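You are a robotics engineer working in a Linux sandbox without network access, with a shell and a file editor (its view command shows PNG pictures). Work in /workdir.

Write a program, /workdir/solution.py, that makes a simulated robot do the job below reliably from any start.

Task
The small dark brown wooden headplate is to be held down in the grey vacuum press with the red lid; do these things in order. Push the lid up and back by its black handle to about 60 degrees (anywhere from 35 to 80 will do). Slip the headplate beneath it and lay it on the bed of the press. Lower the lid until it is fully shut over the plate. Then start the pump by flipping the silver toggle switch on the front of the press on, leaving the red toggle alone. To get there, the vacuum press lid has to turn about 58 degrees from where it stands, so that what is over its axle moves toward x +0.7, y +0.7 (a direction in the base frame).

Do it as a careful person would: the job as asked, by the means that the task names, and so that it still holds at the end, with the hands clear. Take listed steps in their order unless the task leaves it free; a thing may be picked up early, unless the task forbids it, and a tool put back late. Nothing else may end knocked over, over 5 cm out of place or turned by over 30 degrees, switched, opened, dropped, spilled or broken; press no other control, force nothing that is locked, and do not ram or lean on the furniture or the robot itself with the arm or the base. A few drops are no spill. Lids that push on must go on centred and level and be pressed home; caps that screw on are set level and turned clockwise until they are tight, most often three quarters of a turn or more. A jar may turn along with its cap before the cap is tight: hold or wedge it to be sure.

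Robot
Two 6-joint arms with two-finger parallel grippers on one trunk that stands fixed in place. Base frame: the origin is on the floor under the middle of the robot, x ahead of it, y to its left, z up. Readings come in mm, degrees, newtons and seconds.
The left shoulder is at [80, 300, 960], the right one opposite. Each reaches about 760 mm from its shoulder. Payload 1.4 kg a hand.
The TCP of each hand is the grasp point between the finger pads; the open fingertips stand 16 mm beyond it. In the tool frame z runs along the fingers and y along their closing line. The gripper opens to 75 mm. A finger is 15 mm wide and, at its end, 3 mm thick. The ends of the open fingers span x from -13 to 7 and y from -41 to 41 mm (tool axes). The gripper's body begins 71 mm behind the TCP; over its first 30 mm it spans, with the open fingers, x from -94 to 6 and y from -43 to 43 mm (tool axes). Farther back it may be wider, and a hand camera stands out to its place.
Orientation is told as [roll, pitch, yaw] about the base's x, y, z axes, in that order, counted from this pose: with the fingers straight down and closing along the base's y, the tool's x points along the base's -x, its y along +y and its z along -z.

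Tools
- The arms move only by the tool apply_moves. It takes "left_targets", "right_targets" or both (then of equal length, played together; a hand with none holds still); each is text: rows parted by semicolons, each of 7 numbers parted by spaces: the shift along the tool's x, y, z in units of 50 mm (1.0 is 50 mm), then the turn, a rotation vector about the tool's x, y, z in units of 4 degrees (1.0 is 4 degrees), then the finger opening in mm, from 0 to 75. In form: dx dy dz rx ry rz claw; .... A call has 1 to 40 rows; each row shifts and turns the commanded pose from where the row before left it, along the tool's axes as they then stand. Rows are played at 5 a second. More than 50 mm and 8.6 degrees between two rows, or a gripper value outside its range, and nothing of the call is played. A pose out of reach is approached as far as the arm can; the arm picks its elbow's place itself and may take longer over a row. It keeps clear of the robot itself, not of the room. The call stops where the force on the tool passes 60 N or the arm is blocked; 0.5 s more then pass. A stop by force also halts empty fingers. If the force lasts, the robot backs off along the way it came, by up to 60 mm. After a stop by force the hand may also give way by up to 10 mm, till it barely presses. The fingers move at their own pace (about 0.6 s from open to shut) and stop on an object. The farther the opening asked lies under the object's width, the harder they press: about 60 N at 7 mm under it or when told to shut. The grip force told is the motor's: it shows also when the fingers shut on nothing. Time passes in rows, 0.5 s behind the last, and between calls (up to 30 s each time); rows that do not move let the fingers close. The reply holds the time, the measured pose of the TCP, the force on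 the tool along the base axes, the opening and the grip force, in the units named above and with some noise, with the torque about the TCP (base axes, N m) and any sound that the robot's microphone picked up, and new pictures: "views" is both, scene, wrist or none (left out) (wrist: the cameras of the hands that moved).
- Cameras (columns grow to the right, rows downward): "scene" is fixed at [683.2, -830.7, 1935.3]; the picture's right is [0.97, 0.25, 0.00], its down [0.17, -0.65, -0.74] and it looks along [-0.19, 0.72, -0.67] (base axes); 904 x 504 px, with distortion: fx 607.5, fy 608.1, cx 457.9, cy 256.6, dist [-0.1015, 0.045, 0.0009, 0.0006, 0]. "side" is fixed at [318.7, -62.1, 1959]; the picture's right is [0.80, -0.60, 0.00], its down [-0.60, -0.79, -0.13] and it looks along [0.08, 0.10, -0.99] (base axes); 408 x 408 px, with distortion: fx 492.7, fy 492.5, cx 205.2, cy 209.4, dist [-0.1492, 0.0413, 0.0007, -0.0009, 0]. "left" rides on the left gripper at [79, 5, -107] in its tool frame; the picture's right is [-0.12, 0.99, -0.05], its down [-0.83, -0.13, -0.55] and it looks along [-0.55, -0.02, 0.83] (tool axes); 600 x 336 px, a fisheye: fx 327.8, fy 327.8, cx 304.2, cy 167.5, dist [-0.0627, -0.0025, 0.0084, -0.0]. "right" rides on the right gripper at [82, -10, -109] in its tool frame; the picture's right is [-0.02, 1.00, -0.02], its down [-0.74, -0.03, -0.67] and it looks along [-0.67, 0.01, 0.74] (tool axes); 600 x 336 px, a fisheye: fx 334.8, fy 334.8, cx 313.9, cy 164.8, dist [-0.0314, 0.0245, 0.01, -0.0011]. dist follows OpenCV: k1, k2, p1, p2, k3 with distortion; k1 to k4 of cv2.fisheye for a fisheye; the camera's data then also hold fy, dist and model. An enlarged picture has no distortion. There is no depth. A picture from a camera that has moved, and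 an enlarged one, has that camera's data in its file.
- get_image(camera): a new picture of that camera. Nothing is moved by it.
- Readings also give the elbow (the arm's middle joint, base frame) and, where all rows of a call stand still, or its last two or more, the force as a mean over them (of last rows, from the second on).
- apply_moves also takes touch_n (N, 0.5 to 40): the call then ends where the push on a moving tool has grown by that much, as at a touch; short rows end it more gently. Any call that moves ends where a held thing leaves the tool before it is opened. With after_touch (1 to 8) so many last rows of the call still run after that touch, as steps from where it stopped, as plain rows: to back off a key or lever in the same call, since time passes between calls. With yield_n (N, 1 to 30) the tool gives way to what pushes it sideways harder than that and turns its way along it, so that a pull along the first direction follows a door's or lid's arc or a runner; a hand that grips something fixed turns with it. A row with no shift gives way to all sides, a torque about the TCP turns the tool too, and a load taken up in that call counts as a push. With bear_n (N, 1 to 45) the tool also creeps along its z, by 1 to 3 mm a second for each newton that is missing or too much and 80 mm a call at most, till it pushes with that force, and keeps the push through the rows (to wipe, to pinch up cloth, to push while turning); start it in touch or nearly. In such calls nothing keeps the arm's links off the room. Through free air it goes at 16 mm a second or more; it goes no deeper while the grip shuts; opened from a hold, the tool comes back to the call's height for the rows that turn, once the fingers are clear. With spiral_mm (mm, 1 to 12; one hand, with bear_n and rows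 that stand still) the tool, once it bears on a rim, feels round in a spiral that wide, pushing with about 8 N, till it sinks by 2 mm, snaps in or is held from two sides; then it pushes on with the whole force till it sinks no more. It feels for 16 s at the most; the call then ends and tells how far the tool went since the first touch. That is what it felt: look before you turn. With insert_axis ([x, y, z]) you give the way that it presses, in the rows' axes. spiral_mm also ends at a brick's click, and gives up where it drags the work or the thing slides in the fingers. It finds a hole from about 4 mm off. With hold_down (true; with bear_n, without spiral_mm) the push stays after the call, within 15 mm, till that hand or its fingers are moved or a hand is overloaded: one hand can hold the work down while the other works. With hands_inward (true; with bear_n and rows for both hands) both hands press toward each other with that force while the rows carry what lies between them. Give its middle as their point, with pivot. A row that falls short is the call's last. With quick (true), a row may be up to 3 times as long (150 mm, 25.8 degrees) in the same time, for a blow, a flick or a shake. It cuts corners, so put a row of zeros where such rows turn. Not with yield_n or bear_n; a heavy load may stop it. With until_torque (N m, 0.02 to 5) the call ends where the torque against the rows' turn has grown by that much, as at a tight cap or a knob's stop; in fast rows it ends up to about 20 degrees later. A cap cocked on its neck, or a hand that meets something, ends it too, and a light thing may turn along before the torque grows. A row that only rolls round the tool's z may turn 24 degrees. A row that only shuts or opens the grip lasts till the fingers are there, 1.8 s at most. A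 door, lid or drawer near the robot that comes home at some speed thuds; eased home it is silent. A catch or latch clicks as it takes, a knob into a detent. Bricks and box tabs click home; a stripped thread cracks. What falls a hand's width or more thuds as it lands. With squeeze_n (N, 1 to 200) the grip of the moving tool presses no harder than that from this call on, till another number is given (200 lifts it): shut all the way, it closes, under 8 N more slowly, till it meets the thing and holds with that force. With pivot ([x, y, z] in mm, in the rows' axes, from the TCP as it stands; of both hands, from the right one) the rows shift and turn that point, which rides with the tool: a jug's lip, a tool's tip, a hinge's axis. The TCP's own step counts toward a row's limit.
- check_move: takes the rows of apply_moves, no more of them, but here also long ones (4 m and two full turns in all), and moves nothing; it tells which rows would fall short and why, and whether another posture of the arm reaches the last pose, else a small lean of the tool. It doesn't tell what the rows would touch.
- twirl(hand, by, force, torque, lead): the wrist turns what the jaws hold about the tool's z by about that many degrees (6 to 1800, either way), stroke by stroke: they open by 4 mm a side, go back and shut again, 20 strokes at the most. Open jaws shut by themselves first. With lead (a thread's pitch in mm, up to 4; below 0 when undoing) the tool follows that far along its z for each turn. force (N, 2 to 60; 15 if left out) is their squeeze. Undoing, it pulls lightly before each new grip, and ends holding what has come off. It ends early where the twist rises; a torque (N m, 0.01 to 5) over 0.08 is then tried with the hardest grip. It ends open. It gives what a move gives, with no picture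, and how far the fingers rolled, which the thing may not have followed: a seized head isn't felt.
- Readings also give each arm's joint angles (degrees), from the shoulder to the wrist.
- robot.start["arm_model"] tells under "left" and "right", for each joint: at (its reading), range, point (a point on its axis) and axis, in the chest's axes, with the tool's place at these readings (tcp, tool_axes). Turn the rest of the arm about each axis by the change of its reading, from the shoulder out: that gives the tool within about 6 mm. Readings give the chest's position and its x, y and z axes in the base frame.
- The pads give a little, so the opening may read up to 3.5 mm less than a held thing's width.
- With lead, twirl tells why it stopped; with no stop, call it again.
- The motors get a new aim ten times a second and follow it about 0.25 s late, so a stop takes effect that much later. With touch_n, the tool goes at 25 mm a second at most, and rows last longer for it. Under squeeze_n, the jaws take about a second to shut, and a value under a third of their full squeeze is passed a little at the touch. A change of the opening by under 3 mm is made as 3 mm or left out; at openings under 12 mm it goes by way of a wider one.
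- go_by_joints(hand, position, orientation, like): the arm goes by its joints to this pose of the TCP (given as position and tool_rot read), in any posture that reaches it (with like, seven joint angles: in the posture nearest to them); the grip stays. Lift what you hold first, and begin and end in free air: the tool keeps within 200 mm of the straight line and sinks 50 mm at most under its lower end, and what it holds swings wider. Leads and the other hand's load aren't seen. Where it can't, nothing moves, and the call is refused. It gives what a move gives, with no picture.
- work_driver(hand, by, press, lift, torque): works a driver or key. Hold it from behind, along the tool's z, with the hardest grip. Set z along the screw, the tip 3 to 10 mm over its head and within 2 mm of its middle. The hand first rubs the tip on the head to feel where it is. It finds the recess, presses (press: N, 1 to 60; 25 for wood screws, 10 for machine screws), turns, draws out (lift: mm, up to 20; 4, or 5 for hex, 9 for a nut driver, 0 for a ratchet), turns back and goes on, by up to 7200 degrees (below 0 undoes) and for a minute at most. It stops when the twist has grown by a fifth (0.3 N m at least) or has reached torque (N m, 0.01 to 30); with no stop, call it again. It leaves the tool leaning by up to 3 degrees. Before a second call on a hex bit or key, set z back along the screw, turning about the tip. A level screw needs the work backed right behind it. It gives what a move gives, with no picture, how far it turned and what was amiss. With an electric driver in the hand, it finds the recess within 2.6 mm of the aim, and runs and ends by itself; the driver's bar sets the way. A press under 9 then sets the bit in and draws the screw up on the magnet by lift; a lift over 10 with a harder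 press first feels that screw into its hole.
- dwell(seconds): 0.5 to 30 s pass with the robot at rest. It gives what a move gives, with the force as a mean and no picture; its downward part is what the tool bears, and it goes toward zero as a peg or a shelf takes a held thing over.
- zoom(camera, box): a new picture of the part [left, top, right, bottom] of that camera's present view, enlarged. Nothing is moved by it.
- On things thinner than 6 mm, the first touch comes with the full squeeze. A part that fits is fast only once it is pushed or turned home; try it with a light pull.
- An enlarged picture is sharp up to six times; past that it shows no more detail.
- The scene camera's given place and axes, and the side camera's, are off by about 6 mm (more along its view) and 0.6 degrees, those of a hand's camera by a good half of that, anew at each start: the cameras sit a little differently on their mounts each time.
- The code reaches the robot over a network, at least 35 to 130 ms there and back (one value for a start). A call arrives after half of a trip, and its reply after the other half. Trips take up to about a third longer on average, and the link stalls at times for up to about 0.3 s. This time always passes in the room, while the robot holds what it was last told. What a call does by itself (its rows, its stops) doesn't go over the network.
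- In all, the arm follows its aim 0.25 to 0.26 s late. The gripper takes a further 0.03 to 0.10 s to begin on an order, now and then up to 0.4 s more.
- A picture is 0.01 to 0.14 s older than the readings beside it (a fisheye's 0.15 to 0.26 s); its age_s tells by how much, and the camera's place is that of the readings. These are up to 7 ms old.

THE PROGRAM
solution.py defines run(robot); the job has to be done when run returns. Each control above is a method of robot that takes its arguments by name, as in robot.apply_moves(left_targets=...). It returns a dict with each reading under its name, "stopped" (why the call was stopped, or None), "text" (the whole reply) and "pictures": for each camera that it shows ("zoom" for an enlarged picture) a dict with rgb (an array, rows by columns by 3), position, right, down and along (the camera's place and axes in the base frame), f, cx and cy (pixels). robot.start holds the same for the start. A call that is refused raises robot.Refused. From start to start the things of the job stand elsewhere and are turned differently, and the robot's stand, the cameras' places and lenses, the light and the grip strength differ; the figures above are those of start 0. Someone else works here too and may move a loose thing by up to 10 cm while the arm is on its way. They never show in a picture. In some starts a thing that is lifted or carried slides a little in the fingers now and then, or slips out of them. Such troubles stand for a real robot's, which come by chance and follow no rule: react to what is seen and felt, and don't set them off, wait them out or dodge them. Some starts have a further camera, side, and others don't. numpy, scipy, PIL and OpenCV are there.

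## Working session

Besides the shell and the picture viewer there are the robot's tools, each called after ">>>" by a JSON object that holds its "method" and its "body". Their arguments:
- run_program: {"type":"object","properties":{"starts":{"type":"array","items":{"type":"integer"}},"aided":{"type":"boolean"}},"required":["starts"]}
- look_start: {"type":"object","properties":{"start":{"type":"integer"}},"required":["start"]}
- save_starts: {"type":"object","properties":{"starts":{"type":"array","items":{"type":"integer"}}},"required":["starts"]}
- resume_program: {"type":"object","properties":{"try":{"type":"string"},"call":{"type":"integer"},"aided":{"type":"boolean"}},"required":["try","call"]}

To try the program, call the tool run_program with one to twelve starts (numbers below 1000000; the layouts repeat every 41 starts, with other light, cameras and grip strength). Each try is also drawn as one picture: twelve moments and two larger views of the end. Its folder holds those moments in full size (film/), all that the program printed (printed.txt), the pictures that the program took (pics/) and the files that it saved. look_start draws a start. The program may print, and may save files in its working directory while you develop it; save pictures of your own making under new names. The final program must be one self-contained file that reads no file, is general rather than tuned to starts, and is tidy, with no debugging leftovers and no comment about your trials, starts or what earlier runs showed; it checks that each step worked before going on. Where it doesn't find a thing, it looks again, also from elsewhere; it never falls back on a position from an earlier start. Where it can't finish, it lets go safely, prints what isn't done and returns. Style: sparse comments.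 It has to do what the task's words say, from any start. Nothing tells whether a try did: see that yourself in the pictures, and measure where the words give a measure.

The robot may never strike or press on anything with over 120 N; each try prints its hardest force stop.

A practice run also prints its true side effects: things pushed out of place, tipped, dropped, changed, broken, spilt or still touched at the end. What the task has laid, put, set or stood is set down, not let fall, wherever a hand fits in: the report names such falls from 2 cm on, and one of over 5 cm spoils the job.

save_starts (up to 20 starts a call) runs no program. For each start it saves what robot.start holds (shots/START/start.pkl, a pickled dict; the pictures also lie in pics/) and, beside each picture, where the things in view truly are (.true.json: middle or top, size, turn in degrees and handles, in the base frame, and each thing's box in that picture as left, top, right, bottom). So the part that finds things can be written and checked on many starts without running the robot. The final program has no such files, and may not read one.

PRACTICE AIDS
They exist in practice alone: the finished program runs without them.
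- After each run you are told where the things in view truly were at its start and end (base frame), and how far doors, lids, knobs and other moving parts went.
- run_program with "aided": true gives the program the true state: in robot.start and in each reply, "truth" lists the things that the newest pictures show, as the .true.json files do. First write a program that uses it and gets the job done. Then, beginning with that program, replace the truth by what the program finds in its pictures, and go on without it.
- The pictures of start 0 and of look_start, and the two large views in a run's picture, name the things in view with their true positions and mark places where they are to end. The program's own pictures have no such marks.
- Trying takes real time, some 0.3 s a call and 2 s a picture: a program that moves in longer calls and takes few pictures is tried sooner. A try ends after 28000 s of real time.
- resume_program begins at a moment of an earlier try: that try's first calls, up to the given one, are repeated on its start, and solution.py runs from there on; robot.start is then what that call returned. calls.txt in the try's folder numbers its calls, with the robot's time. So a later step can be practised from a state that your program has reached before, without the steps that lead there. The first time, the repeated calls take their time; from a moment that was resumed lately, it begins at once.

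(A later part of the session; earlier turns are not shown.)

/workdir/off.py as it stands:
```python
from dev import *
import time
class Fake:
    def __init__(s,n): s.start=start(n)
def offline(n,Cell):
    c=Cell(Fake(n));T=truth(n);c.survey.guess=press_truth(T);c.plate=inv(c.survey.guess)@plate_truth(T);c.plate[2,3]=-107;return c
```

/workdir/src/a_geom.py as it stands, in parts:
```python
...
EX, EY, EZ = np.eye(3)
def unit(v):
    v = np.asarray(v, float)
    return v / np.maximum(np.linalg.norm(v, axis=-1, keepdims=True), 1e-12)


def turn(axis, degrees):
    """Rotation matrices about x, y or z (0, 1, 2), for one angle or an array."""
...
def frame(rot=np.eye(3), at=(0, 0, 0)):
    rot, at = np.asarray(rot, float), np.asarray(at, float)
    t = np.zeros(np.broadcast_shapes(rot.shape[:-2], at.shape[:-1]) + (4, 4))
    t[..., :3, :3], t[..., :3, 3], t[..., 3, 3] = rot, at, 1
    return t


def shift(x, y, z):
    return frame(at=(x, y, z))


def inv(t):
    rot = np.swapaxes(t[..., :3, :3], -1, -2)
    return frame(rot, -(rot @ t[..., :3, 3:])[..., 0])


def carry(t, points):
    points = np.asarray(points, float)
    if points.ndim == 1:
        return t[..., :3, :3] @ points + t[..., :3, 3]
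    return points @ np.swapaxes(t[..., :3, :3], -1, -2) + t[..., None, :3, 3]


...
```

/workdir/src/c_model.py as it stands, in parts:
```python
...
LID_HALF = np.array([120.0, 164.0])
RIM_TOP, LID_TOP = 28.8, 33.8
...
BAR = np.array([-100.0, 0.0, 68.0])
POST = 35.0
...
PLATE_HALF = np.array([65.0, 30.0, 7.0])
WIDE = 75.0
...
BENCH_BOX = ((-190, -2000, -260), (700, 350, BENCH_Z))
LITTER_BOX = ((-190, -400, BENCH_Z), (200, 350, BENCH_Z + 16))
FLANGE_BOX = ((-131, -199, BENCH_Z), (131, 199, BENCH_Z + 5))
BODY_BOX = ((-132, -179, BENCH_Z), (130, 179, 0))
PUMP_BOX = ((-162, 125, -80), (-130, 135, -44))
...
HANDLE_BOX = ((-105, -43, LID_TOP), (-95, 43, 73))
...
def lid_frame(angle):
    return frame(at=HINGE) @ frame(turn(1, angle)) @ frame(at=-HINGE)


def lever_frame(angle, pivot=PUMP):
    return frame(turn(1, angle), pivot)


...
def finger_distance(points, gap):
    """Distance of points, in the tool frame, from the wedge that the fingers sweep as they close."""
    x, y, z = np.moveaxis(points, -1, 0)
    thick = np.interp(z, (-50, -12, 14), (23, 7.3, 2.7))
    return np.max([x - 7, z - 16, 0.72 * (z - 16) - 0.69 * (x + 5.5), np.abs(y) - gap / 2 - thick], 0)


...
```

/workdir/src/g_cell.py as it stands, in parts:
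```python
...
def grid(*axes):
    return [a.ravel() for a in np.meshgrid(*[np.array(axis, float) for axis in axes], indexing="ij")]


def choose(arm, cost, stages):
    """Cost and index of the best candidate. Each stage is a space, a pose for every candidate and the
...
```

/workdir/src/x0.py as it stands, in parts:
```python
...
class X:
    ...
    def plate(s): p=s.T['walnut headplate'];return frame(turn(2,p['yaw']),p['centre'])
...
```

```bash
cd /workdir && cat > src/h_plan.py <<'E'
from g_cell import *  # build

PINCHING = np.array([EZ, EX, EY])
POINTING = turn(1, 90)


class Stroke:
    """A planned swing of a hinged part. The hand may turn on the rod as it goes."""

    def __init__(self, hold, arm, angles, along, twists, cost):
        self.hold, self.arm, self.angles, self.along, self.twists, self.cost = hold, arm, angles, along, twists, cost

    def poses(self, shares):
        angle, roll, swivel = (a + np.asarray(shares, float) * (b - a) for a, b in (self.angles, *self.twists))
        return self.hold.pose(angle, self.along, roll, swivel)


class Hold:
    """A way to move a hinged part by a rod, which lies along the y of the frame rod. The hand rolls
    about the rod and swivels about one of its own axes; contact and retreat are in the tool frame."""

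    start, axis, retreat = PINCHING, 1, np.array([0, 0, -40.0])
    gap, squeeze, spare = 0, None, []

    def __init__(self, cell):
        self.cell = cell

    def part(self, angle):
        return lid_frame(angle)

    def space(self, arm, angle, gap):
        return self.cell.space(arm, gap, slack=7, lid=angle, spare=self.spare)

    def cost(self, angle, poses):
        return np.zeros(len(poses))

    def pushes(self, poses):
        """Directions to push in; None is along the way."""
        return None

    def pose(self, angle, along, roll, swivel):
        rot = turn(1, roll) @ self.start @ turn(self.axis, swivel)
        return self.part(angle) @ self.rod @ frame(rot, np.multiply.outer(along, EY) - rot @ self.contact)

    def stages(self, arm, angle, poses, free):
        """What must be clear while the rod is held, and (free) while the hand comes or goes."""
        space = self.space(arm, angle, self.gap if free else min(self.gap, 10))
        near = 0 if self.squeeze else 0.15
        return [(space, poses @ frame(at=back * self.retreat), 10) for back in ((near, 0.5, 1) if free else (near,))]

    def plan(self, arm, start, end):
        along, roll, swivel = grid(self.places, range(0, 360, 5), range(0, 360, 6))
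        last = self.pose(end, along, roll, swivel)
        cost = self.cost(end, last)
        rolled, swivelled = grid(range(-60, 61, 6), range(-60, 61, 6))
        best = None
        for _ in range(3):
            last_cost, n = choose(arm, cost, self.stages(arm, end, last, True))
            if n is None or (best and last_cost > best.cost):
                break
            stages, first_cost = [], 0
            for share in (0, 0.25, 0.5, 0.75):
                angle = start + share * (end - start)
                poses = self.pose(angle, along[n], roll[n] + (1 - share) * rolled, swivel[n] + (1 - share) * swivelled)
                stages += self.stages(arm, angle, poses, share == 0)
                first_cost = np.maximum(first_cost, self.cost(angle, poses))
            first_cost, m = choose(arm, first_cost + np.hypot(rolled, swivelled) / 40, stages)
            if m is not None and (not best or last_cost + first_cost < best.cost):
                twists = (roll[n] + rolled[m], roll[n]), (swivel[n] + swivelled[m], swivel[n])
                best = Stroke(self, arm, (start, end), along[n], twists, last_cost + first_cost)
            cost[(last[:, :3, :3] * last[n, :3, :3]).sum((1, 2)) > 2.6] = np.inf
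        return best


class HandlePinch(Hold):
    rod, places, contact = frame(at=BAR), range(-18, 19, 6), np.array([0, 0, 4.0])
    gap, squeeze, spare = 24, 25, [HANDLE_BOX]

    def cost(self, angle, poses):
        posts = carry(lid_frame(angle), [(BAR[0], y, z) for y in (-POST, POST) for z in (40, 48, 56, 62)])
        room = finger_distance(carry(inv(poses), posts), self.gap).min(-1) - 3.6
        return np.where(room > 2.5, np.maximum(9 - room, 0) / 3, np.inf)


class HandlePush(Hold):
    """The shut fingertips push the bar end on, which reaches farther than a pinch."""

    rod, places, contact = frame(at=BAR), range(-24, 25, 12), np.array([-1.5, 0, 21.5])
    start, axis, spare = POINTING, 0, [HANDLE_BOX]

    def cost(self, angle, poses):
        slant = np.abs(poses[:, 1, 2])
        leverage = unit(poses[:, :3, 2] * [1, 0, 1]) @ lid_frame(angle + 10)[:3, 2]
        cost = 2 * slant + 12 * (0.8 - leverage).clip(0) + np.abs(carry(poses, self.contact)[:, 1]) / 40
        return np.where((slant < 0.8) & (leverage > 0.5), cost, np.inf)

    def pushes(self, poses):
        return unit(poses[:, :3, 2] * [1, 0.5, 1])


class EdgePress(Hold):
    """The backs of the shut fingers bear on the lid's upper front edge."""

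    rod, places = shift(-LID_HALF[0], 0, LID_TOP), (-135, -105, -75, 75, 105, 135)
    start, axis, contact, retreat = POINTING, 0, np.array([7, 0, -6.0]), np.array([-30.0, 0, 0])

    def cost(self, angle, poses):
        leverage = -poses[:, :3, 0] @ lid_frame(angle)[:3, 2]
        return np.where(leverage > 0.55, 2 * np.abs(poses[:, 1, 2]) + 6 * (0.9 - leverage).clip(0), np.inf)

    def pushes(self, poses):
        return poses[:, :3, 0]


class LeverPinch(Hold):
    rod, places, contact = frame(turn(2, 90)), (21,), np.array([0, 0, 8.0])
    gap, squeeze = 28, 20

    def part(self, angle):
        return lever_frame(angle)

    def space(self, arm, angle, gap):
        return self.cell.space(arm, gap, slack=6, spare=[PUMP_BOX, LITTER_BOX])

    def cost(self, angle, poses):
        return 2 * np.abs(poses[:, 2, 1]) + 2 * (1 - poses[:, 0, 2])


def plate_grips():
    """Tool poses in the plate's frame that take it by its long sides, and their costs."""
    along, lean = grid(range(-48, 49, 16), np.arange(-40, 81, 8))
    rot = turn(1, 180 - lean)
    tips = rot @ FINGER_OUTLINE[5:7].T
    at = np.c_[along - 8 * rot[:, 0, 2], 0 * along, 3.5 - PLATE_HALF[2] - tips[:, 2].min(1)]
    return frame(rot, at), (along / 32)**2 + (lean / 60)**2


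GRIPS, GRIP_COSTS = plate_grips()
HOVER = 50.0


def lowering(cell, arm, poses, load=None):
    """Stages for setting the fingers, and a load, down on a floor from above."""
    spare = [LITTER_BOX]
    return [(cell.space(arm, WIDE, None, 1000, spare=spare), poses, 7),
            (cell.space(arm, WIDE, load, spare=spare + [BENCH_BOX, BODY_BOX, FLANGE_BOX]), poses, 5),
            (cell.space(arm, WIDE, load, spare=spare), shift(0, 0, 22) @ poses, 6),
            (cell.space(arm, WIDE, load, spare=spare), shift(0, 0, HOVER) @ poses, 8)]


def plan_laying(cell, arm, grip):
    """Cost and tool pose for laying the plate, held so, as near the middle of the bed as the arm gets."""
    x, y, yaw, tip = grid(range(-60, 16, 15), range(-90, 91, 18), range(0, 360, 12), (0, -5))
    plates = frame(turn(2, yaw), np.c_[x, y, 0 * x]) @ shift(-PLATE_HALF[0], 0, 0) @ frame(turn(1, tip))
    plates = plates @ shift(PLATE_HALF[0], 0, PLATE_HALF[2])
    inside = (np.abs(np.c_[x, y]) + np.abs(plates[:, :2, :2]) @ PLATE_HALF[:2] <= BED_HALF).all(1)
    poses = (plates @ grip)[inside]
    cost = (np.hypot(x, y) / 16 - tip / 2)[inside]
    cost, n = choose(arm, cost, lowering(cell, arm, poses, inv(grip)))
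    return cost, None if n is None else poses[n]


def plan_taking(cell, arm, plates, plate_costs, grip_costs):
    """Cost, plate pose and grip of the best way to take the plate, if it may lie at any of these poses."""
    plates = np.concatenate([plates, plates @ frame(turn(2, 180))])
    usable = np.flatnonzero(np.isfinite(grip_costs))
    spot, grip = (a.astype(int) for a in grid(range(len(plates)), usable))
    cost = np.tile(plate_costs, 2)[spot] + grip_costs[grip]
    cost, n = choose(arm, cost, lowering(cell, arm, plates[spot] @ GRIPS[grip]))
    return (cost, None, None) if n is None else (cost, plates[spot[n]], GRIPS[grip[n]])


def slide_goals(plate):
    """Places beside the press to which the plate could be slid, and the cost of each."""
    x, y = grid(range(-150, 131, 20), range(230, 321, 15))
    reach = np.abs(plate[:2, :2]) @ PLATE_HALF[:2]
    fits = (x - reach[0] > -200) & (y + reach[1] < 365) & (y - reach[1] > 204)
    goals = frame(plate[:3, :3], np.c_[x, y, 0 * x + plate[2, 3]][fits])
    return goals, np.linalg.norm(goals[:, :3, 3] - plate[:3, 3], axis=1) / 120


def plan_sliding(cell, arm, plate, goal):
    """Cost and first tool pose for sliding the plate to goal under the shut fingertips."""
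    along, yaw, pitch, roll = grid((-40, -20, 0, 20, 40), range(-120, 121, 10), range(25, 91, 8), range(0, 360, 30))
    rot = turn(2, yaw) @ turn(1, 90 + pitch) @ turn(2, roll)
    tips = np.swapaxes(rot @ np.array([(x, y, 15.5) for x in (-5.5, 7) for y in (-2, 2)]).T, 1, 2)
    lowest = tips[np.arange(len(tips)), tips[..., 2].argmin(1)]
    poses = frame(rot, carry(plate, np.c_[along, 0 * along, 0 * along + PLATE_HALF[2]]) - lowest)
    space = cell.space(arm, 0, slack=14, spare=[LITTER_BOX])
    way = goal[:3, 3] - plate[:3, 3]
    stages = [(space, frame(at=share * way + up * EZ) @ poses, 14) for share in (0, 0.5, 1) for up in (0, HOVER)]
    cost, n = choose(arm, np.abs(along) / 30 + np.abs(pitch - 55) / 30, stages)
    return cost, None if n is None else poses[n]
E
sed -i 's/^LID_HALF = .*/LID_HALF = np.array([120.0, 165.0])\nBED_HALF = np.array([90.0, 130.0])/' src/c_model.py
cat > t17.py <<'E'
from off import *
from h_plan import *
for s in map(int,sys.argv[1:]):
    c=offline(s,Cell);o=[s];t=time.time()
    def best(H,a,ends):
        for end in ends:
            ks=[k for k in (H(c).plan(arm,a,end) for arm in c.arms) if k]
            if ks: return min(ks,key=lambda k:k.cost)
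    k=best(HandlePinch,0,(60,54,48,44,41,38,35,32,28,24,20));a=k.angles[1];o+=[k.arm.hand[0],a]
    k=best(HandlePush,a,[e for e in (58,54,50,46,44,42,40,38,36,34) if e>a+3])
    if k:
        o+=['push',k.arm.hand[0],k.angles[1],round(k.cost,1),np.array(k.twists).astype(int).ravel()];b=k.angles[1]
        k=best(EdgePress,a-5,[b]);o+=['edge',k and (k.arm.hand[0],round(float(k.cost),1))]
    else: b=a
    o+=[round(time.time()-t,1)]
    for lid in sorted({max(a,38),b}):
      c.lid=lid;o+=['|',lid];R=[];t=time.time()
      for arm in c.arms:
        lay=[plan_laying(c,arm,g) for g in GRIPS];gc=GRIP_COSTS+[l[0] for l in lay]
        for kind,(pl,pc) in(('direct',(c.plate[None],[0])),('slide',slide_goals(c.plate))):
            cost,p,g=plan_taking(c,arm,pl,pc,gc)
            if p is None: continue
            n=np.abs(GRIPS-g).sum((1,2)).argmin();f=(lay[n][1]@inv(g))
            if kind=='slide': cost+=5+min(plan_sliding(c,A,c.plate,p)[0] for A in c.arms)/3
            R.append((round(float(cost),1),arm.hand[0],kind,n//16*16-48,n%16*8-40,f[:3,3].round().astype(int)))
      o+=list(min(R,key=lambda r:r[0])) if R else ['NONE']
    print(*o,round(time.time()-t,1),flush=True)
E
export OMP_NUM_THREADS=1; (python t17.py $(seq 0 14) > v/o1 2>&1 & python t17.py $(seq 15 29) > v/o2 2>&1; wait); cat v/o1 v/o2
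```

```text
0 l 41 push l 54 10.6 [320 320  36  36] edge ('l', 8.9) 0.8 | 41 NONE | 54 7.7 l direct -32 56 [-15  36   7] 1.8
1 l 38 push l 54 10.4 [320 320  36  36] edge ('l', 8.5) 0.7 | 38 NONE | 54 11.8 l slide -16 64 [ 0 18  7] 1.3
2 r 44 push r 58 7.3 [320 320 354 354] edge ('r', 8.2) 0.7 | 44 NONE | 58 7.1 l direct -16 56 [-15  54   7] 1.8
3 l 44 push l 58 9.3 [320 320  36  36] edge ('l', 8.2) 0.5 | 44 NONE | 58 3.1 l direct -32 56 [0 0 7] 1.4
4 r 24 push r 38 10.3 [320 320  12  12] edge ('r', 7.6) 1.2 | 38 NONE 0.9
5 l 54 push l 58 6.9 [320 320   0   0] edge ('l', 6.3) 0.5 | 54 9.7 l slide -32 56 [0 0 7] | 58 8.6 l slide -16 40 [-15   0   7] 1.9
6 l 60 0.1 | 60 11.9 l slide -32 48 [-15  36   7] 1.5
7 r 41 push r 54 8.7 [320 320 348 348] edge ('r', 8.2) 0.7 | 41 NONE | 54 2.2 r direct -32 56 [0 0 7] 1.5
8 l 24 push l 40 11.1 [320 320  30  36] edge ('l', 7.5) 0.9 | 38 NONE | 40 NONE 0.8
9 r 41 push r 54 7.7 [320 320   6   6] edge ('r', 8.2) 0.7 | 41 NONE | 54 2.1 r direct -16 56 [-15   0   7] 1.3
10 r 44 push r 58 6.9 [320 320   0   0] edge ('r', 8.5) 0.6 | 44 NONE | 58 7.4 r slide -32 48 [0 0 7] 1.4
11 r 41 push r 54 6.9 [320 320   0   0] edge ('r', 7.8) 0.7 | 41 NONE | 54 NONE 1.3
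12 r 44 push r 58 8.0 [320 320   0   0] edge ('r', 9.0) 0.5 | 44 NONE | 58 2.4 r direct -32 40 [-15   0   7] 1.5
13 r 44 push r 58 9.5 [320 320 342 342] edge ('r', 8.2) 0.5 | 44 NONE | 58 8.0 r slide -16 56 [0 0 7] 1.4
14 r 38 push r 54 8.7 [320 320   6   6] edge ('r', 9.0) 0.8 | 38 NONE | 54 5.1 r direct -32 48 [-15   0   7] 1.2
15 l 54 push l 58 8.9 [320 320  30  30] edge ('l', 8.2) 0.5 | 54 3.2 l direct -16 64 [0 0 7] | 58 2.5 l direct -16 56 [0 0 7] 1.6
16 l 48 push l 58 8.5 [320 320  24  24] edge ('l', 7.5) 0.5 | 48 7.5 l direct -48 40 [-15  18   7] | 58 2.7 l direct -32 40 [-15   0   7] 1.6
17 r 44 push r 58 6.9 [320 320   0   0] edge ('r', 8.4) 0.6 | 44 NONE | 58 11.6 r slide -32 40 [-15   0   7] 1.5
18 r 41 push r 58 10.0 [320 320   6   6] edge ('r', 9.0) 0.7 | 41 NONE | 58 NONE 1.4
19 l 44 push l 58 11.1 [320 320  36  36] edge ('l', 9.1) 0.6 | 44 NONE | 58 11.1 r slide -16 64 [0 0 7] 1.8
20 r 35 push r 46 6.9 [320 320   0   0] edge ('r', 8.2) 0.9 | 38 NONE | 46 5.4 r direct -32 64 [0 0 7] 1.1
21 r 41 push r 54 6.9 [320 320   0   0] edge ('r', 8.2) 0.7 | 41 NONE | 54 3.6 r direct -48 48 [0 0 7] 1.4
22 r 41 push r 58 8.7 [320 320   0   0] edge ('r', 9.0) 0.7 | 41 NONE | 58 NONE 1.3
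23 r 35 push r 50 7.3 [320 320   0   0] edge ('r', 8.3) 0.8 | 38 NONE | 50 9.9 r slide -16 64 [0 0 7] 1.2
24 l 32 push l 50 11.2 [320 320  36  36] edge ('l', 8.5) 0.8 | 38 NONE | 50 8.1 l direct -16 64 [-15  54   7] 1.1
25 r 48 push r 58 6.7 [325 325   0   0] edge ('r', 7.5) 0.6 | 48 NONE | 58 10.5 r slide -16 40 [-15   0   7] 1.8
26 r 41 push r 54 7.0 [320 320   0   0] edge ('r', 8.2) 0.6 | 41 NONE | 54 2.1 r direct -16 56 [-15   0   7] 1.3
27 r 44 push r 58 6.9 [320 320   0   0] edge ('r', 8.2) 0.7 | 44 NONE | 58 8.8 l direct -48 56 [ 0 36  7] 1.6
28 r 41 push r 54 6.9 [320 320   0   0] edge ('r', 8.2) 0.7 | 41 NONE | 54 13.0 r slide -16 48 [-15   0   7] 1.3
29 l 44 push l 58 16.0 [324 330  36  48] edge ('l', 9.1) 0.5 | 44 NONE | 58 7.1 l direct -32 48 [-15  36   7] 1.7
```

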